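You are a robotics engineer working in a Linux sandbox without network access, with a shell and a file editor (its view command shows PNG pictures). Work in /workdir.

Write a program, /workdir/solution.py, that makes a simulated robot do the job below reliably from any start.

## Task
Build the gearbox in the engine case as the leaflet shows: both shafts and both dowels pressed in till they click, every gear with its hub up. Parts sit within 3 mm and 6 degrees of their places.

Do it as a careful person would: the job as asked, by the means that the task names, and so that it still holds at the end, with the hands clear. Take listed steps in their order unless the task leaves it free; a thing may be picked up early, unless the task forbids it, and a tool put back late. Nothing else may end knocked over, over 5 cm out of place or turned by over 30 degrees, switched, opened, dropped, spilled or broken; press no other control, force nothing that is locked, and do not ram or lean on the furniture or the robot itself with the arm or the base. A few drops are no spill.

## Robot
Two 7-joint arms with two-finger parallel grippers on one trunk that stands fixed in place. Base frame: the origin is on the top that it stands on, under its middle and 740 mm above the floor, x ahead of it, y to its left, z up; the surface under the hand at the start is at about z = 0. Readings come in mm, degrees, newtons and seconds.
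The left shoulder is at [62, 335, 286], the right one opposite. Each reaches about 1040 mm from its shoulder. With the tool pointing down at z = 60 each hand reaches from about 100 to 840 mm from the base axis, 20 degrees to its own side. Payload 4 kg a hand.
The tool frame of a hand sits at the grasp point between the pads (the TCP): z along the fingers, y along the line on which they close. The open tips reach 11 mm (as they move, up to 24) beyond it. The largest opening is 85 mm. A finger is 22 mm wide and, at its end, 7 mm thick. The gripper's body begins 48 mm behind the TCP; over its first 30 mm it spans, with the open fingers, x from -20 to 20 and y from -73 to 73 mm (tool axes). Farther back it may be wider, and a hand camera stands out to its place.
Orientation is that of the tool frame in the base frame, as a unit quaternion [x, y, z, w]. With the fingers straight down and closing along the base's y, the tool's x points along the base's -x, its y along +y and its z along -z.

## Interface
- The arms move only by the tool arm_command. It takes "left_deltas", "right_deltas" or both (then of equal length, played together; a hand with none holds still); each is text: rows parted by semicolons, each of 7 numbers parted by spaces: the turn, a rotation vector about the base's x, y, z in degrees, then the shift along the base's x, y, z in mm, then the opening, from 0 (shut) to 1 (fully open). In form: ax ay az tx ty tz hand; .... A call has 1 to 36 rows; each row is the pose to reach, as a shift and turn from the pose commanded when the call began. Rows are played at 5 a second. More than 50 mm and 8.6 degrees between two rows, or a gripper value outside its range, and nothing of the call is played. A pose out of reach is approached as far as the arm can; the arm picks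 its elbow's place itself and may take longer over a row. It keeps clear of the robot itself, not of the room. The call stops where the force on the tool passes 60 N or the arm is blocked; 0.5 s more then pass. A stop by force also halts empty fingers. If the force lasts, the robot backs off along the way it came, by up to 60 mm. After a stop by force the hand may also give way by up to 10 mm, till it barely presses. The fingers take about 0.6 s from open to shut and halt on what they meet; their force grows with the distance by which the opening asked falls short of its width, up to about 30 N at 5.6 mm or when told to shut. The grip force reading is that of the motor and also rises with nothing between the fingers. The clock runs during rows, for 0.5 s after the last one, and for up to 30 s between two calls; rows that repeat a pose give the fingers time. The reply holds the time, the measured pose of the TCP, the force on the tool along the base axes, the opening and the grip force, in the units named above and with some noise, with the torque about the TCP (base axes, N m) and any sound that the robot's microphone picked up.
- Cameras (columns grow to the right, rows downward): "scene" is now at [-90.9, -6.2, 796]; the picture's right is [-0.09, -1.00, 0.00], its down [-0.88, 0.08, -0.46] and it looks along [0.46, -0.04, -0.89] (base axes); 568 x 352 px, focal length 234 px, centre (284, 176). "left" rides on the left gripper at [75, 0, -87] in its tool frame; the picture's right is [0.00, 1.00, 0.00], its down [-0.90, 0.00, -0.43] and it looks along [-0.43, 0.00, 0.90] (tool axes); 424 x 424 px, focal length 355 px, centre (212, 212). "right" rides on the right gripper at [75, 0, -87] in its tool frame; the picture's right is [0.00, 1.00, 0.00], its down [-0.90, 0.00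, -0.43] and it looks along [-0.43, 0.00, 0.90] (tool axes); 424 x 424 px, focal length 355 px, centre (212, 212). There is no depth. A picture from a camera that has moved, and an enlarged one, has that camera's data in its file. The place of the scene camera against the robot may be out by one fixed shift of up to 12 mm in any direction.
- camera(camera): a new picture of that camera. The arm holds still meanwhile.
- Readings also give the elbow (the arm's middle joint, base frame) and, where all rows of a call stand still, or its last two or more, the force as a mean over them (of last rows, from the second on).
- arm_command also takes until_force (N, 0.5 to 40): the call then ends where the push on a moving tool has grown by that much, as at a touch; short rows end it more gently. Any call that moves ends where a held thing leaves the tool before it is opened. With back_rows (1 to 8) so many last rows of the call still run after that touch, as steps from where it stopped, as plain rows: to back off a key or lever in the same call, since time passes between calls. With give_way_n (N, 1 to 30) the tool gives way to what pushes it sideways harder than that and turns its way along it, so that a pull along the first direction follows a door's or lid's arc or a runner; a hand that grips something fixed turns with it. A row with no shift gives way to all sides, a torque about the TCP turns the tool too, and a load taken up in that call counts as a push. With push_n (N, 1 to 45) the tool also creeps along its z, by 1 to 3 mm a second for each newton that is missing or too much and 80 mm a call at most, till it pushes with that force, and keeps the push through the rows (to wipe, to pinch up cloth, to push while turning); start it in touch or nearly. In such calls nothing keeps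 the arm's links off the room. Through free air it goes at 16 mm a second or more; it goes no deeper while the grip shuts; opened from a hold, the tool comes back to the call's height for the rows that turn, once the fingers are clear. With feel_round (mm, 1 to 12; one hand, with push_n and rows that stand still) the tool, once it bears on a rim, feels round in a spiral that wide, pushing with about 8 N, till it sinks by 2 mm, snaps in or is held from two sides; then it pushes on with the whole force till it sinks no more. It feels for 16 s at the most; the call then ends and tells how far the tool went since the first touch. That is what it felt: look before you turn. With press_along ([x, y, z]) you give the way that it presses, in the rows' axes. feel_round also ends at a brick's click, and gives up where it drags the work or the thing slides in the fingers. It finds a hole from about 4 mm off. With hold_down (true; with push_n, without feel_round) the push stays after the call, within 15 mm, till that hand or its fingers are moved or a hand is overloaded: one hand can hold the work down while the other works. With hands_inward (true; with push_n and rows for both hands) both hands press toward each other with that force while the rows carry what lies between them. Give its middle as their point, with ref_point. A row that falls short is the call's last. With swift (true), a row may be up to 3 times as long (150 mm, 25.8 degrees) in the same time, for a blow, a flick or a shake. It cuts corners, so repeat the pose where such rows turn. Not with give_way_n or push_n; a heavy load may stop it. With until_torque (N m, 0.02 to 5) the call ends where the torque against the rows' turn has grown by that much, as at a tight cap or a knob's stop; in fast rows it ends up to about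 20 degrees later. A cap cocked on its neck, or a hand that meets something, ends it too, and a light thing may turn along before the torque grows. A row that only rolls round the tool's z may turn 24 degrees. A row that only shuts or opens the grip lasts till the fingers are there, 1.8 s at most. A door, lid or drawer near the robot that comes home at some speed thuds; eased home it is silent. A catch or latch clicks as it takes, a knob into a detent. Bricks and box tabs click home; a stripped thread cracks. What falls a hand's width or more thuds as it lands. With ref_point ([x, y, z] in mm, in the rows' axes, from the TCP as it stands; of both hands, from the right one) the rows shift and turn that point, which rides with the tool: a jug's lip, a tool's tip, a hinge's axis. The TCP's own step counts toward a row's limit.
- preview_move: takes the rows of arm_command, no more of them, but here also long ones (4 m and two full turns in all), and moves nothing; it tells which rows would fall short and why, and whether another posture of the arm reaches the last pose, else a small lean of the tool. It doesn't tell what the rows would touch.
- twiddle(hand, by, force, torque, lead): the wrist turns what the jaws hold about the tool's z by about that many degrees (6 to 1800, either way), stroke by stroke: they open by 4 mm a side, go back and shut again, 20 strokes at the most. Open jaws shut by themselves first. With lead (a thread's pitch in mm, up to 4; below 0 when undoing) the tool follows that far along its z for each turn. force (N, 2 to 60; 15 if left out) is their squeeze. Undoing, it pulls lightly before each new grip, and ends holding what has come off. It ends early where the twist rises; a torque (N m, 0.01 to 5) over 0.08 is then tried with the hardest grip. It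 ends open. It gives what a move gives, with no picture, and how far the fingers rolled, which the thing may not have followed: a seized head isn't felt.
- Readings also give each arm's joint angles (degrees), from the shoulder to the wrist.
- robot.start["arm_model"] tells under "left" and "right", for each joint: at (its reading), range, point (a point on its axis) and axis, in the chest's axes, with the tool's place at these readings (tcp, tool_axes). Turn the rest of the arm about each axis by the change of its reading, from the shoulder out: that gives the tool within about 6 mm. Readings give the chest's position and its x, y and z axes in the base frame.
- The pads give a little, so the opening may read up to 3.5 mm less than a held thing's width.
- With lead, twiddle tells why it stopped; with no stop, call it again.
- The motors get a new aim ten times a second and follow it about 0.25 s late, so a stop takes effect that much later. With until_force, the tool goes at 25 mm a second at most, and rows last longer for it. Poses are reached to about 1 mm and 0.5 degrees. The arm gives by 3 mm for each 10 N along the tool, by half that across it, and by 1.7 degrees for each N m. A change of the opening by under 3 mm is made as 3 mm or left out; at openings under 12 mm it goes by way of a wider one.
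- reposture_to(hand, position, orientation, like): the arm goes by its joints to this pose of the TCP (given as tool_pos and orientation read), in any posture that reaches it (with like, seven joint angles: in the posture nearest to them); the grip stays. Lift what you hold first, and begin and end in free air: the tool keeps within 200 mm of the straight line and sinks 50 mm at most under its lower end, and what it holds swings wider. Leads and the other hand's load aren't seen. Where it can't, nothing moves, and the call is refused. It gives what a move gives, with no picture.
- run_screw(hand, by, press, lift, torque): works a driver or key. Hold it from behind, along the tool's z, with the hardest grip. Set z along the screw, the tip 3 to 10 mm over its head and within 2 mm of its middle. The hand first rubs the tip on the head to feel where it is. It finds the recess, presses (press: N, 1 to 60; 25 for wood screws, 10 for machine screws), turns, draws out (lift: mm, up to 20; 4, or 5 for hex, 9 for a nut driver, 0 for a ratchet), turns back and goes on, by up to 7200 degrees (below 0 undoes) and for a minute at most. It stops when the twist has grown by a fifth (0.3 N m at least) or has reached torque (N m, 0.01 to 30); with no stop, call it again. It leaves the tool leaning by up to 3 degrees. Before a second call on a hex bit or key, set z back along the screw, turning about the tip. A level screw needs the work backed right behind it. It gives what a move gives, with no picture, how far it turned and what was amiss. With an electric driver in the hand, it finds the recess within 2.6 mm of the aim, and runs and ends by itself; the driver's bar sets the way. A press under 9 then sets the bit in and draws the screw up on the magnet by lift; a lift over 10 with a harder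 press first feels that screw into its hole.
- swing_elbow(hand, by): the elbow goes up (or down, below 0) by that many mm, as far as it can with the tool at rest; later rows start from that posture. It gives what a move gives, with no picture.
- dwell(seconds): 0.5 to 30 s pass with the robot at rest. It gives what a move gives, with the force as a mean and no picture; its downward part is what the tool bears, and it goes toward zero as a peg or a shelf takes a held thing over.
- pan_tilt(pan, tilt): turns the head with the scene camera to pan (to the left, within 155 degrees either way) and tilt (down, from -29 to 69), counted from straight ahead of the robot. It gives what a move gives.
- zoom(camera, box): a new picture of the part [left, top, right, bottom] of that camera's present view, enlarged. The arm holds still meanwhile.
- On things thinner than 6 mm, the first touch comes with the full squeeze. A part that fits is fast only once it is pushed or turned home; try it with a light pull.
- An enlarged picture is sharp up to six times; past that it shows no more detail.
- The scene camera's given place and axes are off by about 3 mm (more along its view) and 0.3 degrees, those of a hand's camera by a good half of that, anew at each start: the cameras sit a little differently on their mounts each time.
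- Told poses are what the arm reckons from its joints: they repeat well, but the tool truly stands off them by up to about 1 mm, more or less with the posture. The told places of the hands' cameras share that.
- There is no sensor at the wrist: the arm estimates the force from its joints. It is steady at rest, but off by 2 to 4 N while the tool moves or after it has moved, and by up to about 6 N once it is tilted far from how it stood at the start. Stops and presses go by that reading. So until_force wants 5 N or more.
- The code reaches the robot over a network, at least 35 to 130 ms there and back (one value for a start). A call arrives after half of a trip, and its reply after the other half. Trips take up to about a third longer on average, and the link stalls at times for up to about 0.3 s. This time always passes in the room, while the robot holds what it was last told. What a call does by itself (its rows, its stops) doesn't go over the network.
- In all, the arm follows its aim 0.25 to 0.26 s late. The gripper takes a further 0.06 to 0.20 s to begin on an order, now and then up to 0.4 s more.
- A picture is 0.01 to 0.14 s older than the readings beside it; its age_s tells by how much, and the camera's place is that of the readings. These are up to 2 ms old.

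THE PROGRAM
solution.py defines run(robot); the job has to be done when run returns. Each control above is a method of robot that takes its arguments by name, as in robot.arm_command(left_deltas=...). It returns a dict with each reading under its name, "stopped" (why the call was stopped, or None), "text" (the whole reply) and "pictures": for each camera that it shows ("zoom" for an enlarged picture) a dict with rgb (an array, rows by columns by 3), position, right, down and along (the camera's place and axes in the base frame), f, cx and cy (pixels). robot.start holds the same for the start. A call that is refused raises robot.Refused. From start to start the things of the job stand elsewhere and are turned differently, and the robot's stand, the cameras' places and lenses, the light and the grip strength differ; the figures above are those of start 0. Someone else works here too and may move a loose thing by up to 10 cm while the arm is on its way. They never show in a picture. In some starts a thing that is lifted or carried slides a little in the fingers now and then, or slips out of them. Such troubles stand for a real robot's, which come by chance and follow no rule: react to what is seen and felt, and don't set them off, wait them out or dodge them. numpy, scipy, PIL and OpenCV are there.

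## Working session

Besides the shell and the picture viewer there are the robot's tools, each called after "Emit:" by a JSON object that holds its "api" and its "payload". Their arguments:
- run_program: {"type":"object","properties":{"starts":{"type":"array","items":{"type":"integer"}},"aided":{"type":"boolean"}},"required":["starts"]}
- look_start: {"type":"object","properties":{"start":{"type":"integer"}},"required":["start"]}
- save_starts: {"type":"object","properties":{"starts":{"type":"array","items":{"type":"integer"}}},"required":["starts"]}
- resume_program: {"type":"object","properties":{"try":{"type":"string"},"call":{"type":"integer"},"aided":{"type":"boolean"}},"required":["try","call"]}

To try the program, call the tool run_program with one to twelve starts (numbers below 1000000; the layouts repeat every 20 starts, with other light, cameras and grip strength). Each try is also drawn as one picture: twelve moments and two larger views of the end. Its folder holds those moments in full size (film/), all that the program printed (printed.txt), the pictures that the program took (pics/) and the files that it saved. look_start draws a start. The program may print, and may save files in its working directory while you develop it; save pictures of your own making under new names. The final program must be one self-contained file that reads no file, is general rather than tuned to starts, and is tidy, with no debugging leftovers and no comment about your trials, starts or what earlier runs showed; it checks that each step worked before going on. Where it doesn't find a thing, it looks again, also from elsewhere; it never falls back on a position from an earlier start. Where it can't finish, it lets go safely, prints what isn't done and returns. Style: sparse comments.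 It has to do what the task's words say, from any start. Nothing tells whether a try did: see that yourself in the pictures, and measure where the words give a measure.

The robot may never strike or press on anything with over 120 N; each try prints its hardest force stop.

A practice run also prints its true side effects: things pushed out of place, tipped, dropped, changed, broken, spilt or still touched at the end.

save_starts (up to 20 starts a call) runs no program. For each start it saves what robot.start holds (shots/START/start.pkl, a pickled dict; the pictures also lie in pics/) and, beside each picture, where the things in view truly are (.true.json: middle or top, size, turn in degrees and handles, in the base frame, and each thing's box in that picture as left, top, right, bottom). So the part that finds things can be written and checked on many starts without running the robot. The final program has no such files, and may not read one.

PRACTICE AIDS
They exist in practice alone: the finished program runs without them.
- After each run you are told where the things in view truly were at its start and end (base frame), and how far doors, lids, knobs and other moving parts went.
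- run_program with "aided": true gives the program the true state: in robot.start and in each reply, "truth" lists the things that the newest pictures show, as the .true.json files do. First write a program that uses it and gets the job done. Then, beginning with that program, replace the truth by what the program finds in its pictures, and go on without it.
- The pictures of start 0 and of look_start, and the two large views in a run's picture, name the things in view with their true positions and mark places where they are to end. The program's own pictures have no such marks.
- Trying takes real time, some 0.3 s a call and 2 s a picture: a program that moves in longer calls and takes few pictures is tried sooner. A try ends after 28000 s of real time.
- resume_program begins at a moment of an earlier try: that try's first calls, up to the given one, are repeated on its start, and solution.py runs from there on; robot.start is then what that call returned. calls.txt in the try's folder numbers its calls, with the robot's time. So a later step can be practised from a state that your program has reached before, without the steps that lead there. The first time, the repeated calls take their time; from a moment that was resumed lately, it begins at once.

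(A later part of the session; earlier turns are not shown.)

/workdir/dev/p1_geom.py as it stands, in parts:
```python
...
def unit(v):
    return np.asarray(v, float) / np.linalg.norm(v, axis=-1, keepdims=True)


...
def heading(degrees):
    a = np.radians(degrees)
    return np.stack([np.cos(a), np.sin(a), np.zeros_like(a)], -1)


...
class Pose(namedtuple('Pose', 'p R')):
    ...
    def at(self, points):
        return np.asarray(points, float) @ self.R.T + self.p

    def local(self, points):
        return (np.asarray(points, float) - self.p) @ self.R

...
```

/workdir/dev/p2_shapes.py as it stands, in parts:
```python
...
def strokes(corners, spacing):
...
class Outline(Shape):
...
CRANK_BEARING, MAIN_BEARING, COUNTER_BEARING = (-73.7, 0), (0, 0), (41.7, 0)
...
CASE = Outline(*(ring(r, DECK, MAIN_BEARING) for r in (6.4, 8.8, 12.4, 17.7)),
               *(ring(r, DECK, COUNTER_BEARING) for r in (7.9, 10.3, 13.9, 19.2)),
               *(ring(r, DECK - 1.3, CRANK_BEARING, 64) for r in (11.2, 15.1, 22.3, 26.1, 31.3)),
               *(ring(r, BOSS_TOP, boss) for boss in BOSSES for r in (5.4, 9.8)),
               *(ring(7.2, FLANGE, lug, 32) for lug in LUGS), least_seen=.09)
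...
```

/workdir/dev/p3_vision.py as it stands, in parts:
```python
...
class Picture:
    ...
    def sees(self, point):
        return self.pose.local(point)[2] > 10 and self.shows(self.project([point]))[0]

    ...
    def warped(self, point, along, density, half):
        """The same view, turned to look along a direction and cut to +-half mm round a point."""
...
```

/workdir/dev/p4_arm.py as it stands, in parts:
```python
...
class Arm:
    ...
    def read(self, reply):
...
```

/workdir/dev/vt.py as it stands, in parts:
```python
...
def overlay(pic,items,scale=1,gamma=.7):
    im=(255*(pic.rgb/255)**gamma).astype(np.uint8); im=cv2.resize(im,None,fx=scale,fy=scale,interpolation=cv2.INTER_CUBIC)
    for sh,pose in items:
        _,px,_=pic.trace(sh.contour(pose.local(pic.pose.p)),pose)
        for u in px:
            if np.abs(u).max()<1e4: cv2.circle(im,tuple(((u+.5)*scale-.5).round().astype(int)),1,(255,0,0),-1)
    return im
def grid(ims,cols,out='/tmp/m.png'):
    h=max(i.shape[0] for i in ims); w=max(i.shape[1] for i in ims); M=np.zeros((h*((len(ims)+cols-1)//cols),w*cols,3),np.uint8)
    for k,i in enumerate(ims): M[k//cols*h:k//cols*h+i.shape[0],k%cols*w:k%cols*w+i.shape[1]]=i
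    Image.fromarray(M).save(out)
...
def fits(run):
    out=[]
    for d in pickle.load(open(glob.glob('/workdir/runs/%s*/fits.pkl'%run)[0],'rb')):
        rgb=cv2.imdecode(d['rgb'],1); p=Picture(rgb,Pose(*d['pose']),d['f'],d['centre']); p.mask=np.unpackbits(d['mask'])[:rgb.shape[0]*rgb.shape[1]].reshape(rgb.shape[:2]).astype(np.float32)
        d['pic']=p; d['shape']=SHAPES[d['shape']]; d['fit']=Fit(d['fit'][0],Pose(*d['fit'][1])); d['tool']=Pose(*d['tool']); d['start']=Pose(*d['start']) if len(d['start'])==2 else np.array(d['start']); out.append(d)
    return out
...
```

View /tmp/m.png

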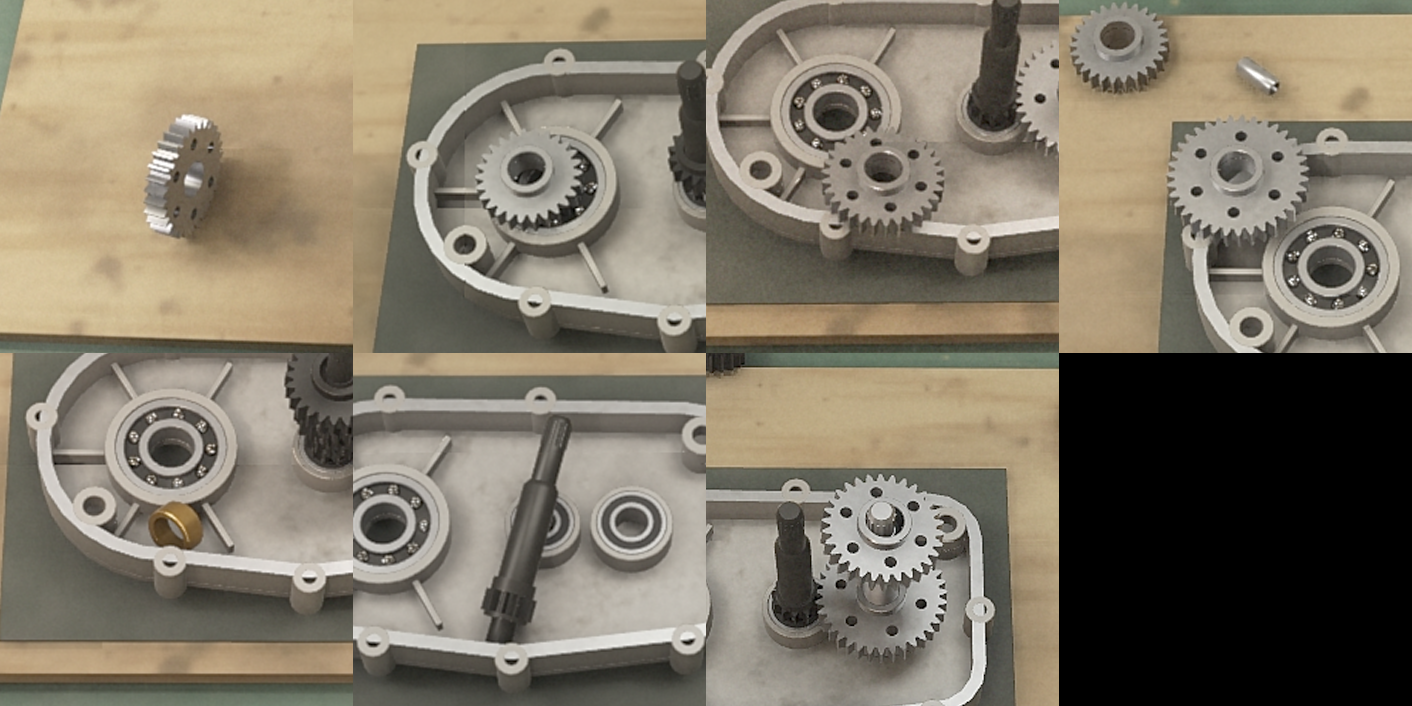

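```bash
cd /workdir; cat > /tmp/c7.py <<'E'
exec(open('/workdir/dev/vt.py').read())
F=[d for r in ('023_start19','023_start44','023_start13') for d in fits(r) if d['shape'] is CASE and d['fit'].score>.7]
ims=[]
RIB=lambda h:[strokes([np.r_[CRANK_BEARING,h]+31*heading(a),np.r_[CRANK_BEARING,h]+55*heading(a)],1.5) for a in (60,120,180,240,300)]
sel=[]
for d in F:
    p=d['pic']; c=d['fit'].pose.at([-73.7,0,12])
    if all(p.sees(d['fit'].pose.at([-73.7+x,y,12])) for x,y in((-50,0),(25,45),(-25,-45))): sel.append((d['fit'].pose.local(p.pose.p),d))
print([s[0].round() for s in sel])
sel.sort(key=lambda s:s[0][0])
for e,d in (sel[0],sel[-1],sorted(sel,key=lambda s:abs(s[0][1]))[-1]):
    p=d['pic']; c=d['fit'].pose.at([-73.7,0,12]); v=p.warped(c,unit(c-p.pose.p),3.4,68)
    ims.append(overlay(v,[(Outline(*RIB(14)),d['fit'].pose)]))
grid(ims,3)
E
python3 /tmp/c7.py
```

```text
[array([-49.,  28., 256.]), array([-67., -44., 315.]), array([-67., -44., 315.])]
```

View /tmp/m.png

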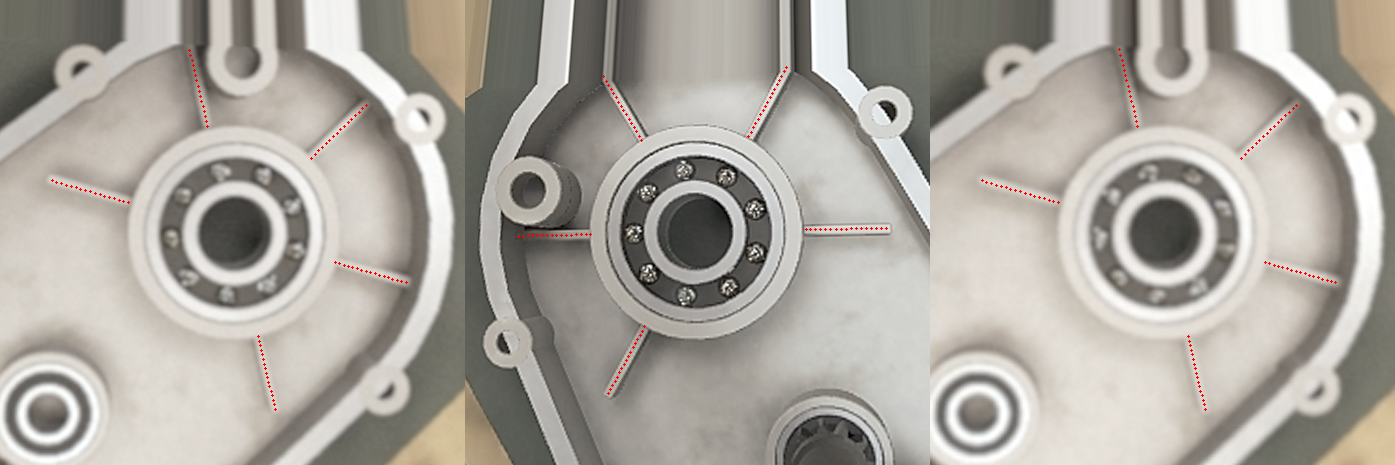

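```bash
cd /workdir && wc -l dev/p*.py && cat dev/p1_geom.py dev/p2_shapes.py
```

```text
   77 dev/p1_geom.py
  225 dev/p2_shapes.py
  188 dev/p3_vision.py
  196 dev/p4_arm.py
  188 dev/p5_bench.py
  277 dev/p6_plan.py
  406 dev/p7_job.py
 1557 total
"""Builds the gearbox of the leaflet: two shafts, seven gears, a bush and two dowels."""
from collections import namedtuple
from functools import lru_cache
from itertools import product

import cv2
import numpy as np
from scipy.ndimage import map_coordinates
from scipy.spatial.transform import Rotation

X, Y, Z = np.eye(3)


class Trouble(Exception):
    """A step did not work; the caller may try it again."""


def unit(v):
    return np.asarray(v, float) / np.linalg.norm(v, axis=-1, keepdims=True)


def turn(axis, degrees):
    return Rotation.from_rotvec(np.radians(degrees) * np.asarray(axis, float)).as_matrix()


def heading(degrees):
    a = np.radians(degrees)
    return np.stack([np.cos(a), np.sin(a), np.zeros_like(a)], -1)


def bearing(v):
    return np.degrees(np.arctan2(v[1], v[0]))


def angle(u, v):
    return np.degrees(np.arccos(np.clip(unit(u) @ unit(v), -1, 1)))


def swing(u, v):
    """The shortest turn that takes direction u to v."""
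    axis = np.cross(u, v)
    if np.linalg.norm(axis) < 1e-9:
        axis = np.cross(u, [0.6, 0.8, 0.01])
    return turn(unit(axis), angle(u, v))


class Pose(namedtuple('Pose', 'p R')):
    def __matmul__(self, other):
        return Pose(self.at(other.p), self.R @ other.R)

    def at(self, points):
        return np.asarray(points, float) @ self.R.T + self.p

    def local(self, points):
        return (np.asarray(points, float) - self.p) @ self.R

    def inverse(self):
        return Pose(-self.p @ self.R, self.R.T)

    def shifted(self, by):
        return Pose(self.p + by, self.R)

    @property
    def axis(self):
        return self.R[:, 2]


def near(a, b, mm, degrees):
    return np.linalg.norm(a.p - b.p) < mm and np.degrees(Rotation.from_matrix(a.R @ b.R.T).magnitude()) < degrees


def tool_axes(azimuth, pitch=0.0):
    """Fingers down with the camera toward the azimuth; a positive pitch brings the camera on top."""
    x = heading(azimuth)
    y = np.cross(-Z, x)
    return turn(y, pitch) @ np.column_stack([x, y, -Z])



# ---------------------------------------------------------------- shapes
# A contour is an array of rows: a point on an edge, then the direction of that edge.

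def ring(radius, z, centre=(0, 0), count=48, facing=None):
    out = heading(np.arange(count) * 360 / count)
    if facing is not None:
        out = out[out @ facing > 0]
    return np.hstack([out * radius + [*centre, z], np.cross(Z, out)])


def strokes(corners, spacing):
    rows = []
    for a, b in zip(corners[:-1], corners[1:]):
        a, b = np.array(a, float), np.array(b, float)
        count = int(np.linalg.norm(b - a) / spacing) + 1
        rows += [np.r_[a + (b - a) * (k + .5) / count, unit(b - a)] for k in range(count)]
    return np.array(rows)


def sides(radius, low, high, eye, spacing=1.0):
    """The two lines along which a cylinder round the z axis stands out when seen from the eye."""
    away = np.degrees(np.arccos(min(radius / max(np.hypot(*eye[:2]), 1e-6), 1)))
    z = np.arange(low + spacing / 2, high, spacing)[:, None] * Z
    points = np.vstack([z + radius * heading(bearing(eye) + s * away) for s in (-1, 1)])
    return np.hstack([points, np.tile(Z, (len(points), 1))])


def cylinder(radius, *levels, centre=(0, 0), count=24):
    return np.vstack([ring(radius, z, centre, count)[:, :3] for z in levels])


def block(x, y, z, spacing=1e4):
    """Points on the faces of a box; by default just its corners."""
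    grid = np.stack(np.meshgrid(*(np.linspace(a, b, int((b - a) / spacing) + 2) for a, b in (x, y, z))), -1)
    face = np.ones(grid.shape[:3], bool)
    face[1:-1, 1:-1, 1:-1] = False
    return grid[face]


def tilts(step, most, least=0):
    rings = [(t, round(360 * np.sin(np.radians(t)) / step)) for t in np.arange(least, most + 1, step)]
    return [turn(heading(d), t) for t, count in rings for d in np.linspace(0, 360, max(count, 1), endpoint=False)]


def lying(step, span):
    return [turn(Z, a) @ turn(Y, 90) for a in range(0, span, step)]


class Shape:
    """Lengths are in mm. A part's origin is the middle of its foot and its z axis runs up through it."""
    spins = (0,)
    two_way = False
    least_seen = .6

    def sketch(self, eye):
        return self.contour(eye)

    def trust(self, eye):
        return 1.0

    def pieces(self):
        return [self.hull]

    def middle(self, pose):
        return pose.at(Z * self.height / 2)


class Gear(Shape):
    height, face, hub_width, module = 16.0, 10.0, 24.8, 1.75
    grip_level = 1.0

    def __init__(self, teeth):
        pitch = teeth * self.module / 2
        self.radius, self.width = pitch + 1.75, 2 * pitch - .6
        self.spins = np.arange(10) * 36 / teeth
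        flank = [(-2.1, .33), (.05, .25), (1.75, .10)]
        tooth = strokes([(pitch + r) * heading(s * w * 360 / teeth) for s in (-1, 1) for r, w in flank[::-s]], 1.3)
        self.teeth = np.vstack([(tooth.reshape(-1, 3) @ turn(Z, k * 360 / teeth).T).reshape(-1, 6)
                                for k in range(teeth)])
        self.band = ring(pitch, 0, count=144)
        self.band[:, 3:] = unit(self.band[:, :3])
        self.hub = np.vstack([ring(9.05, self.height, count=72), ring(12, self.height, count=4 * teeth)])
        self.bore = ring(8.9, 0, count=120)
        self.hull = np.vstack([cylinder(pitch, 0, self.face), cylinder(12.4, self.height), cylinder(6, 0, count=4)])

    def pieces(self):
        return [cylinder(self.radius, 0, self.face), cylinder(self.hub_width / 2, 0, self.height)]

    def outline(self, rim, eye):
        if eye[2] < 0:
            return np.vstack([rim, self.bore])
        rim = rim + [0, 0, self.face, 0, 0, 0]
        sight = rim[:, :3] + (eye - rim[:, :3]) * (self.height - self.face) / max(eye[2] - self.face, 1)
        return np.vstack([rim[np.hypot(*sight[:, :2].T) > 12.6], self.hub])

    def contour(self, eye):
        return self.outline(self.teeth, eye)

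    def sketch(self, eye):
        return self.outline(self.band, eye)

    def trust(self, eye):
        """The flat side has no edge that the hub side lacks, and seen edge-on a gear fits any line."""
        return (.85 if eye[2] < 0 else 1.0) * np.clip(abs(unit(eye)[2]) / .45, .4, 1)

    def attitudes(self, fine):
        return [tilts(9, 45), tilts(12, 140, 54), tilts(10, 180, 150)] if fine else [tilts(13, 26)]


class Tube(Shape):
    two_way = True

    def __init__(self, radius, bore, height, chamfer, grip_level):
        self.radius, self.bore, self.height, self.chamfer = radius, bore, height, chamfer
        self.width, self.grip_level = 2 * radius, grip_level
        self.hull = cylinder(radius, 0, height)

    def contour(self, eye):
        r, h, c = self.radius, self.height, self.chamfer
        near, far = (h, 0) if eye[2] > h / 2 else (0, h)
        toward = eye * [1, 1, 0]
        steep = abs(eye[2] - h / 2) / np.linalg.norm(eye - h / 2 * Z)
        rows = [sides(r, c, h - c, eye, .7)[:None if steep < .9 else 0]]
        if steep > .25:
            rows += [ring(self.bore, near), ring(r - c, near)]
        else:
            rows += [ring(r - c, near, facing=toward)]
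        if steep < .97:
            inset = min(c * (1 - steep) * 1.5, c)
            rows += [ring(r - inset, far + np.sign(near - far) * (c - inset), facing=toward)]
        return np.vstack(rows)

    def attitudes(self, fine):
        lean = 0 if self.height > self.width else 45 if fine else 30
        return [tilts(9 if fine else 15, lean), lying(10 if fine else 15, 180)]


class Shaft(Shape):
    height, radius, width = 110.0, 8.2, 16.4
    grip_level = 44.0

    def __init__(self, collar, step, widest):
        self.collar, self.step, self.widest = collar, step, widest
        self.hull = np.vstack(self.pieces())

    def pieces(self):
        return [cylinder(6, 0, self.height), cylinder(self.radius, 16, self.step), cylinder(self.widest, 16, self.collar)]

    def above(self, level):
        return np.vstack([cylinder(6.5, level, self.height), cylinder(8.7, level, max(level, self.step))])

    def contour(self, eye):
        toward = unit(eye * [1, 1, 0] + 1e-6)
        rows = [sides(self.radius, self.collar + 5, self.step - 2, eye, 1.5),
                sides(6, self.step + 6, self.height - 2, eye),
                ring(10, self.collar, facing=toward), ring(self.radius, self.collar, facing=toward),
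                ring(6.5, self.step, facing=toward)]
        return np.vstack(rows + [ring(4.5, self.height)] * int(eye[2] > self.height))

    def attitudes(self, fine):
        return [[np.eye(3)], lying(4, 360)] if fine else [lying(6, 360)]


class Outline(Shape):
    def __init__(self, *rows, least_seen=.25):
        self.rows, self.least_seen = np.vstack(rows), least_seen
        self.height = self.rows[:, 2].max()

    def contour(self, eye):
        return self.rows


# The case: origin under the main bearing, x toward the counter bearing.
CASE_FLOOR, DECK, BOSS_TOP, FLANGE = 4.0, 18.5, 24.6, 26.0
CRANK_BEARING, MAIN_BEARING, COUNTER_BEARING = (-73.7, 0), (0, 0), (41.7, 0)
BOSSES = (-108.2, -34.2), (74.6, 42.4)
LUGS = (-73.7, 61.5), (-1.6, 60.2), (90.5, -6), (66.6, -61.2), (-11.6, -71), (-73.6, -63), (-133.9, 11.6)
CASE_WALL = np.array([(-132, 0), (-128, 23), (-115, 42), (-96, 54), (-74, 58), (67, 56), (83, 50), (89, 34), (89, -36),
                      (83, -52), (67, -58), (-12, -68), (-74, -60), (-96, -55), (-115, -43), (-128, -23), (-132, 0)])
CASE = Outline(*(ring(r, DECK, MAIN_BEARING) for r in (6.4, 8.8, 12.4, 17.7)),
               *(ring(r, DECK, COUNTER_BEARING) for r in (7.9, 10.3, 13.9, 19.2)),
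               *(ring(r, DECK - 1.3, CRANK_BEARING, 64) for r in (11.2, 15.1, 22.3, 26.1, 31.3)),
               *(ring(r, BOSS_TOP, boss) for boss in BOSSES for r in (5.4, 9.8)),
               *(ring(7.2, FLANGE, lug, 32) for lug in LUGS), least_seen=.09)
CASE_POSTS = [cylinder(31.5, CASE_FLOOR, DECK, centre=CRANK_BEARING),
              *(cylinder(19, CASE_FLOOR, DECK, centre=place) for place in (MAIN_BEARING, COUNTER_BEARING)),
              *(cylinder(10, CASE_FLOOR, BOSS_TOP, centre=boss) for boss in BOSSES)]
CASE_HULL = np.vstack([cylinder(8, 0, FLANGE, centre=corner, count=8) for corner in (*LUGS, *CASE_WALL)])

# The parts board, with its mat and the rack for the shafts: origin on the table under its middle.
BOARD_BLOCK = block((-350, 350), (-130, 130), (0, 12))
MAT_BLOCK = block((-130, 130), (-114, 66), (12, 14))
RACK_BLOCK = block((161, 279), (70, 110), (12, 30))
RACK_FLOOR = 16.0
RACK_HOLES = (190, 90, RACK_FLOOR), (250, 90, RACK_FLOOR)
BOARD = Outline(strokes([(-350, -130, 12), (350, -130, 12), (350, 130, 12), (-350, 130, 12), (-350, -130, 12)], 3))

# The leaflet leans back from its foot line, the x axis.
LEAFLET_SLOPE, LEAFLET_TOP = np.tan(np.radians(30)), 270
LEAFLET_SHEET = np.array([(x, z * LEAFLET_SLOPE - 2, z) for x in range(-216, 217, 24) for z in range(0, LEAFLET_TOP + 1, 15)])
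LEAFLET = Outline(strokes([(-210, 30, 52), (-210, 0, 0), (210, 0, 0), (210, 30, 52)], 3))

# The edges of the open fingers' pads as a hand camera sees them, in the tool frame.
PADS = Outline(*(strokes(np.array(edge) * [1, side, 1], .6) for side in (-1, 1) for edge in (
    [(10.55, 44.45, -25), (10.55, 44.45, 7.7)], [(10.55, 49.6, -25), (10.55, 49.6, 7.7)],
    [(10.55, 45, 8.2), (10.55, 49, 8.2)], [(10.55, 45, -25.85), (10.55, 49, -25.85)],
    [(-5, 42.6, 10.9), (5, 42.6, 10.9)])))

MAIN_SHAFT, COUNTERSHAFT = Shaft(32, 79, 12), Shaft(16, 94, 10)
SILVER = [Gear(teeth) for teeth in (35, 30, 26, 22)]
BLACK = [Gear(teeth) for teeth in (17, 21, 25)]
BUSH = Tube(11.9, 8.55, 11.0, .3, grip_level=1.0)
DOWEL = Tube(5.0, 3.2, 22.0, .9, grip_level=14.0)

# The leaflet's steps: each part, its seat in the case and the height of its foot there.
STEPS = [('black main shaft', MAIN_SHAFT, MAIN_BEARING, 6), ('silver countershaft', COUNTERSHAFT, COUNTER_BEARING, 6),
         ('largest silver gear', SILVER[0], COUNTER_BEARING, 22),
         ('large silver gear', SILVER[1], COUNTER_BEARING, 38), ('small black gear', BLACK[0], MAIN_BEARING, 38),
         ('small silver gear', SILVER[2], COUNTER_BEARING, 54), ('middle black gear', BLACK[1], MAIN_BEARING, 54),
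         ('smallest silver gear', SILVER[3], COUNTER_BEARING, 70), ('large black gear', BLACK[2], MAIN_BEARING, 70),
         ('bronze bush', BUSH, COUNTER_BEARING, 86),
         ('first dowel', DOWEL, BOSSES[0], 16), ('second dowel', DOWEL, BOSSES[1], 16)]
SHAFT_TOP = 116.0
```

```bash
cd /workdir && cat dev/p3_vision.py dev/p4_arm.py
```

```text
# ---------------------------------------------------------------- vision

Fit = namedtuple('Fit', 'score pose')
FAINT, HUE_WEIGHT = .07, 2.5


class Picture:
    def __init__(self, rgb, pose, f, centre):
        self.rgb, self.pose, self.f, self.centre = rgb.astype(np.float32), pose, f, np.array(centre, float)
        self.mask = np.ones(rgb.shape[:2], np.float32)
        self.slopes = {}

    @classmethod
    def of(cls, shot, shift=0):
        pose = Pose(shot['position'] + shift, np.column_stack([shot['right'], shot['down'], shot['along']]))
        return cls(shot['rgb'], pose, shot['f'], (shot['cx'] - .5, shot['cy'] - .5))

    def project(self, points):
        local = self.pose.local(points)
        return self.centre + self.f * local[..., :2] / local[..., 2:]

    def ray(self, pixel):
        return self.pose.R @ np.r_[(np.asarray(pixel) - self.centre) / self.f, 1]

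    def lift(self, pixel, z):
        ray = self.ray(pixel)
        return self.pose.p + ray * (z - self.pose.p[2]) / ray[2]

    def density(self, point):
        return self.f / self.pose.local(point)[2]

    def hide(self, points):
        """Leaves the part of the picture that a convex body covers out of all matching."""
        ahead = points[self.pose.local(points)[:, 2] > 10]
        if len(ahead) > 2:
            cv2.fillConvexPoly(self.mask, cv2.convexHull(self.project(ahead).round().astype(np.int32)), 0)

    def shows(self, pixels):
        return sample(self.mask, pixels) > .99

    def sees(self, point):
        return self.pose.local(point)[2] > 10 and self.shows(self.project([point]))[0]

    def colour(self, points):
        u, v = self.project(points).T
        return np.stack([map_coordinates(self.rgb[..., c], [v, u], order=1, mode='nearest') for c in range(3)], -1)

    def warped(self, point, along, density, half):
        """The same view, turned to look along a direction and cut to +-half mm round a point."""
        R = swing(self.pose.axis, along) @ self.pose.R if along[2] > -.999 else np.array([-Y, -X, -Z]).T
        local = (point - self.pose.p) @ R
        size = np.ceil(np.broadcast_to(half, 2) * density).astype(int)
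        f = density * local[2]
        centre = size - f * local[:2] / local[2]
        source = np.array([[self.f, 0, self.centre[0]], [0, self.f, self.centre[1]], [0, 0, 1]])
        target = np.array([[f, 0, centre[0]], [0, f, centre[1]], [0, 0, 1]])
        shrink = self.density(point) / density
        rgb = cv2.GaussianBlur(self.rgb, (0, 0), .4 * shrink) if shrink > 1.5 else self.rgb
        warp = source @ self.pose.R.T @ R @ np.linalg.inv(target), tuple(2 * size + 1)
        rgb = cv2.warpPerspective(rgb, *warp, None, cv2.INTER_CUBIC | cv2.WARP_INVERSE_MAP, cv2.BORDER_REPLICATE)
        view = Picture(np.clip(rgb, 0, 255), Pose(self.pose.p, R), f, centre)
        view.mask = cv2.warpPerspective(self.mask, *warp, None, cv2.INTER_NEAREST | cv2.WARP_INVERSE_MAP)
        return view

    def edges(self, blur):
        """Squared gradient of the log colours as complex numbers, so that light and dark sides count alike."""
        blur = max(round(blur * 2) / 2, .7)
        if blur not in self.slopes:
            logs = np.log(self.rgb + 12)
            smooth = cv2.GaussianBlur(logs + HUE_WEIGHT * (logs - logs.mean(2, keepdims=True)), (0, 0), blur)
            slope = cv2.Scharr(smooth, -1, 1, 0) + 1j * cv2.Scharr(smooth, -1, 0, 1)
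            self.slopes[blur] = ((slope * np.float32(np.hypot(blur, .8) / 13)) ** 2).mean(2)
        return self.slopes[blur]

    def directions(self, blur):
        edges = self.edges(blur)
        return edges * self.mask / (np.abs(edges) + FAINT ** 2)

    def trace(self, contour, pose):
        """Points of a contour in the base frame, their pixels and the normals there."""
        points = pose.at(contour[:, :3])
        pixels = self.project(points)
        ahead = self.project(points + .05 * contour[:, 3:] @ pose.R.T) - pixels
        return points, pixels, unit(ahead[:, ::-1] * [1, -1] + 1e-12)


def score_of(fit):
    return fit.score


def sample(field, pixels):
    return map_coordinates(field, [pixels[..., 1], pixels[..., 0]], order=1)


def doubled(normals):
    return (normals[:, 0] - 1j * normals[:, 1]) ** 2


def agreement(picture, shape, pose):
    """How much of the shape's contour lies on edges of the picture: 0 for none, near 1 for all."""
    _, pixels, normals = picture.trace(shape.contour(pose.local(picture.pose.p)), pose)
    seen = picture.shows(pixels)
    edges = sample(picture.edges(.2 * picture.density(pose.p)), pixels[seen])
    along = (edges * doubled(normals[seen])).real / (np.abs(edges) + FAINT ** 2)
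    return along.sum() / max(seen.sum(), shape.least_seen * len(seen))


def sweep(view, shape, middle, turns, peaks=1, cell=1, within=None):
    """Slides the shape over the whole view in each attitude and lists the best places, best first."""
    field = cv2.GaussianBlur(view.directions(.7).view(np.float32).reshape(*view.rgb.shape[:2], 2), (0, 0), .7 * cell)
    field = np.ascontiguousarray(field[::cell, ::cell])
    found = []
    for R in turns:
        pose = Pose(middle - R[:, 2] * shape.height / 2, R)
        eye = pose.local(view.pose.p)
        _, pixels, normals = view.trace(shape.sketch(eye), pose)
        corner = np.floor(pixels.min(0))
        cells = np.round((pixels - corner) / cell).astype(int)
        if (cells.max(0)[::-1] >= field.shape[:2]).any():
            continue
        stencil = np.zeros(cells.max(0)[::-1] + 1, np.complex64)
        np.add.at(stencil, (cells[:, 1], cells[:, 0]), doubled(normals).conj() / len(cells))
        scores = cv2.matchTemplate(field, stencil.view(np.float32).reshape(*stencil.shape, 2), cv2.TM_CCORR)
        allowed = within and cv2.circle(np.zeros(scores.shape, np.uint8), (corner / cell).astype(int).tolist(),
                                        int(within * view.density(middle) / cell), 1, -1)
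        for _ in range(peaks):
            _, best, _, place = cv2.minMaxLoc(scores, allowed)
            shift = (cell * np.array(place) - corner) / view.density(middle)
            found.append(Fit(best * shape.trust(eye), pose.shifted(view.pose.R[:, :2] @ shift)))
            cv2.circle(scores, place, 20 // cell, -1, -1)
    return sorted(found, key=score_of, reverse=True)


def distinct(fits, shape, spacing):
    kept = []
    for fit in fits:
        if all(np.linalg.norm(shape.middle(fit.pose) - shape.middle(k.pose)) > spacing for k in kept):
            kept.append(fit)
    return kept


def refine(picture, shape, pose, slack, reaches=(1.2, .6, .3)):
    """Draws the contour onto the nearest edges. The slack holds the doubt in x, y, z (mm) and their turns (deg)."""
    start = pose
    doubt = np.r_[slack[:3], np.radians(slack[3:])]
    for reach in np.repeat(reaches, 3):
        density = picture.density(pose.p)
        span = max(reach * density, 1.0)
        steps = np.linspace(-2, 2, 17)
        points, pixels, normals = picture.trace(shape.contour(pose.local(picture.pose.p)), pose)
        across = pixels[:, None] + span * steps[:, None] * normals[:, None]
        edge = (sample(picture.edges(span / 3), across) * doubled(normals)[:, None]).real.clip(0)
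        pull = (edge * np.exp(-steps ** 2)) ** 1.5 + 1e-12
        offset = pull @ steps / pull.sum(1)
        strength = edge.max(1)
        weight = picture.shows(pixels) * strength / (strength + FAINT ** 2) / (1 + (2 * offset) ** 2)
        local = picture.pose.local(points)
        push = np.c_[normals, -(normals * local[:, :2]).sum(1) / local[:, 2]] @ picture.pose.R.T
        push *= picture.f / local[:, 2:]
        J = np.hstack([push, np.cross(points - pose.p, push)])
        weight /= max(span / 20, .05 * density) ** 2 * len(weight)
        gone = np.r_[pose.p - start.p, Rotation.from_matrix(pose.R @ start.R.T).as_rotvec()]
        change = np.linalg.solve(J.T * weight @ J + np.diag(doubt ** -2),
                                 J.T * weight @ (1.3 * offset * span) - gone / doubt ** 2)
        pose = Pose(pose.p + change[:3], Rotation.from_rotvec(change[3:]).as_matrix() @ pose.R)
    return Fit(agreement(picture, shape, pose), pose)


def polish(picture, shape, pose, slack):
    """Refines a rough pose; a gear is first turned so that its teeth lie on those in the picture."""
    for reaches in ((1.2, .8), (.8, .5, .3)):
        pose = max((Pose(pose.p, pose.R @ turn(Z, spin)) for spin in shape.spins),
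                   key=lambda spun: agreement(picture, shape, spun))
        fit = refine(picture, shape, pose, slack, reaches)
        pose = fit.pose
    return fit


def find(picture, shape, middle, within, slack, attitudes=None):
    """The best fit of a part whose middle lies within so many mm of the line of sight to a point."""
    density = min(picture.density(middle), 2.0)
    view = picture.warped(middle, unit(middle - picture.pose.p), density,
                          np.hypot(shape.radius, shape.height / 2) * 1.15 + within)
    rough = [fit for turns in attitudes or shape.attitudes(fine=True)
             for fit in sweep(view, shape, middle, turns, within=within + 3)[:2]]
    fits = [polish(picture, shape, fit.pose, slack) for fit in rough]
    return max((Fit(score * shape.trust(pose.local(picture.pose.p)), pose) for score, pose in fits), key=score_of)

# ---------------------------------------------------------------- arms

UPPER_ARM, FOREARM, HAND = 420.8, 314.4, 309.5
OPENING = 85.0
HAND_BODY = np.vstack([block((-21, 21), (-40, 40), (-80, -47), 5), cylinder(33, -82, count=32),
                       cylinder(44, *range(-82, -180, -8), count=40), cylinder(50, *range(-180, -350, -12), count=32),
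                       block((-55, -30), (-22, 22), (-130, -78), 8), block((45, 101), (-17, 17), (-123, -77), 8),
                       block((30, 83), (-46, 46), (-173, -122), 10)])


def tip_depth(opening):
    return np.sqrt(57.1 ** 2 - (opening / 2 - 4.9) ** 2) - 32.5


def finger(opening):
    """Points on one pad and on the links behind it, in the tool frame."""
    half, tip = opening / 2, tip_depth(opening)
    links = strokes([(0, half + 8, tip - 6), (0, half + 12, tip - 14), (0, half + 13, tip - 38),
                     (0, half + 32, tip - 52), (0, max(half + 32, 62), -66), (0, 68, -100)], 4)[:, :3]
    links = np.vstack([links + x * X * (1 + (links[:, 2:] < tip - 38) * .4) for x in (-11, -5, 0, 5, 11)])
    return block((-11, 11), (half, half + 7), (tip - 38, tip), 3), links


@lru_cache(None)
def hand_points(opening):
    pad, links = finger(opening)
    return np.vstack([pad, pad * [1, -1, 1]]), np.vstack([links, links * [1, -1, 1], HAND_BODY])


def between(start, goal, step):
    """Poses on the straight way to a goal, at most a step and 8 degrees apart."""
    spin = Rotation.from_matrix(goal.R @ start.R.T).as_rotvec()
    shift = goal.p - start.p
    count = int(max(np.linalg.norm(shift) / step, np.degrees(np.linalg.norm(spin)) / 8)) + 1
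    return [Pose(start.p + t * shift, Rotation.from_rotvec(t * spin).as_matrix() @ start.R)
            for t in np.arange(1, count + 1) / count]


class Slipped(Trouble):
    pass


class Arm:
    def __init__(self, robot, side):
        self.robot, self.side = robot, side
        self.sign = 1 if side == 'left' else -1
        self.mirror = np.diag([1.0, self.sign, 1.0])
        joints = np.array(robot.start['arm_model'][side]['point']) + robot.start['chest position']
        self.shoulder = np.r_[joints[0, :2], joints[1, 2]]
        self.rest = Pose(self.mirror @ [150, 475, 280], tool_axes(20 * self.sign))
        self.opening = OPENING
        self.load = self.hold = self.load_width = None
        self.clicked = False
        self.read(robot.start)
        self.aim = self.pose
        self.lens = Picture.of(robot.start['pictures'][side])
        self.lens.pose = self.pose.inverse() @ self.lens.pose
        self.calibrate()

    def calibrate(self):
        """Corrects the camera's place on the hand by where it sees the open pads."""
        view = self.lens.warped(np.zeros(3), self.lens.pose.axis, 2, (75, 40))
        rough = sweep(view, PADS, Z * PADS.height / 2, [np.eye(3)])[0]
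        fit = refine(self.lens, PADS, rough.pose, [3, 3, 3, .1, .1, .2])
        if fit.score > .5:
            self.lens.pose = self.lens.pose.shifted(-fit.pose.p)

    def read(self, reply):
        self.pose = Pose(np.array(reply[self.side + '_tool_pos'], float),
                         Rotation.from_quat(reply[self.side + '_orientation']).as_matrix())
        self.joints = np.array(reply[self.side + '_joint angles'])
        self.width = reply[self.side + '_width']
        self.force = np.linalg.norm(reply[self.side + '_ft_force'])
        self.stopped = reply.get('stopped')
        self.clicked |= 'snap' in reply.get('text', '')
        if self.load:
            self.load.pose = self.pose @ self.hold
        return reply

    def check_load(self):
        if self.load and (self.width < self.load_width - 3.5 or 'left the' in (self.stopped or '')):
            part, self.load = self.load, None
            part.pose, part.lost_at = None, np.r_[self.pose.p[:2], 16]
            raise Slipped(f'the {part.name} slipped out')

    def carried(self):
        return self.hold.at(self.load.shape.hull) if self.load else np.zeros((0, 3))

    def posture(self, pose, like=None):
        """Elbow-up joint angles for a tool pose, or None if it lies too near a limit."""
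        wrist = self.mirror @ (pose.p - HAND * pose.axis - self.shoulder)
        reach = np.linalg.norm(wrist)
        if not 256 < reach < 712:
            return None
        rise = np.arccos((UPPER_ARM ** 2 + reach ** 2 - FOREARM ** 2) / (2 * UPPER_ARM * reach))
        lean = 90 - np.degrees(np.arcsin(wrist[2] / reach) + rise)
        bend = np.degrees(np.arccos((reach ** 2 - UPPER_ARM ** 2 - FOREARM ** 2) / (2 * UPPER_ARM * FOREARM)))
        forearm = turn(Z, bearing(wrist)) @ turn(Y, lean + bend)
        rest = forearm.T @ self.mirror @ pose.R @ self.mirror @ turn(Z, 180)
        twist = bearing(rest[:, 2])
        if abs(twist) > 125 if like is None else abs(twist - like[4]) > 90:
            twist -= np.copysign(180, twist)
        rest = turn(Z, -twist) @ rest
        tip = np.degrees(np.arctan2(rest[0, 2], rest[2, 2]))
        roll = np.degrees(np.arctan2(rest[1, 0], rest[1, 1]))
        if abs(tip) > 108 or abs(roll) > 160 or abs(bearing(wrist)) > 110:
            return None
        return np.array([-bearing(wrist), lean, 0, bend, twist, tip, roll])

    def forward(self, q):
        """Tool pose and elbow position of a posture."""
        upper = turn(Z, -q[0]) @ turn(Y, q[1])
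        fore = upper @ turn(Z, q[2]) @ turn(Y, q[3])
        hand = fore @ turn(Z, q[4]) @ turn(Y, q[5]) @ turn(Z, q[6] + 180)
        elbow = self.shoulder + self.mirror @ upper[:, 2] * UPPER_ARM
        tcp = elbow + self.mirror @ (fore[:, 2] * FOREARM + hand[:, 2] * HAND)
        return Pose(tcp, self.mirror @ hand @ self.mirror), elbow

    def play(self, poses, **options):
        """Sends the poses as rows and keeps track of the commanded pose. Tells whether the last was reached."""
        for first in range(0, len(poses), 30):
            batch = poses[first:first + 30]
            rows = [np.r_[Rotation.from_matrix(pose.R @ self.aim.R.T).as_rotvec(degrees=True),
                          pose.p - self.aim.p, self.opening / OPENING] for pose in batch]
            text = ';'.join(' '.join('%.4f' % v for v in row) for row in rows)
            self.read(self.robot.arm_command(**{self.side + '_deltas': text}, **options))
            if not self.stopped and 'push_n' not in options:
                self.aim = batch[-1]
            elif "row's line" in (self.stopped or ''):
                way = unit(batch[-1].p - self.aim.p)
                self.aim = Pose(self.aim.p + way * (way @ (self.pose.p - self.aim.p)), batch[-1].R)
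            else:
                self.aim = self.pose
            self.check_load()
            if self.stopped:
                return False
        return True

    def line(self, goal, step=30.0):
        return between(self.aim, goal, step)

    def move(self, goal, step=30.0):
        if self.play(self.line(goal, step) + [goal]) and not near(self.pose, goal, 2, 2) and self.force < 8:
            self.aim = self.pose
            self.play(self.line(goal, step) + [goal])
        if self.stopped or not near(self.pose, goal, 5, 5):
            raise Trouble(f'the {self.side} arm did not arrive: {self.stopped}')

    def feel(self, goal, force=8, step=4.0):
        """Moves till it touches something; tells whether it got there."""
        return self.play(self.line(goal, step), until_force=force)

    def grip(self, opening):
        self.opening = min(opening, OPENING)
        if opening:
            self.load = None
        self.play([self.aim] * 2)

    def settle(self, q):
        """Goes to a posture by a move of the joints."""
        pose = self.forward(q)[0]
        try:
            self.read(self.robot.reposture_to(hand=self.side, position=pose.p.tolist(), like=q.tolist(),
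                                              orientation=Rotation.from_matrix(pose.R).as_quat().tolist()))
            self.aim = self.pose if self.stopped else pose
            self.check_load()
        except self.robot.Refused:
            way = [self.aim] + [self.forward(joints)[0] for joints in np.linspace(self.joints, q, 7)[1:]]
            self.play([row for a, b in zip(way, way[1:]) for row in between(a, b, 30)])
        if self.stopped:
            raise Trouble(f'the {self.side} arm did not arrive: {self.stopped}')

    def wake(self):
        """From the start to the resting place, with the elbow coming up where there is no shelf above it."""
        clear = Pose(self.mirror @ [320, 330, 230], tool_axes(180 + 40 * self.sign))
        self.move(self.aim.shifted(Z * min(240 - self.aim.p[2], 0)))
        self.move(clear)
        self.read(self.robot.swing_elbow(hand=self.side, by=200))
        self.settle(self.posture(clear))
        self.move(Pose(self.mirror @ [290, 400, 230], tool_axes(-50 * self.sign)))
        self.settle(self.posture(self.rest))

    def look(self, point, half):
        """An enlarged picture of +-half mm round a point, with the fingers masked."""
        local, size = self.pose.local(point), np.array(self.lens.rgb.shape[1::-1])
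        reach = np.clip(half * self.lens.density(local), size.min() / 12, size.min() / 2)
        corner = np.clip(self.lens.project(local) - reach, 0, size - 2 * reach)
        reply = self.robot.zoom(camera=self.side, box=np.r_[corner, corner + 2 * reach].tolist())
        picture = Picture.of(reply['pictures']['zoom'])
        picture.pose = self.pose @ self.lens.pose
        pad, links = finger(self.width)
        knuckle = np.vstack([pad[pad[:, 2] == pad[:, 2].min()], block((-15, 15), (12, 30), (-62, -58))])
        for body, side in product((pad, links, knuckle), (1, -1)):
            picture.hide(self.pose.at(body * [1, side, 1]))
        return picture
```

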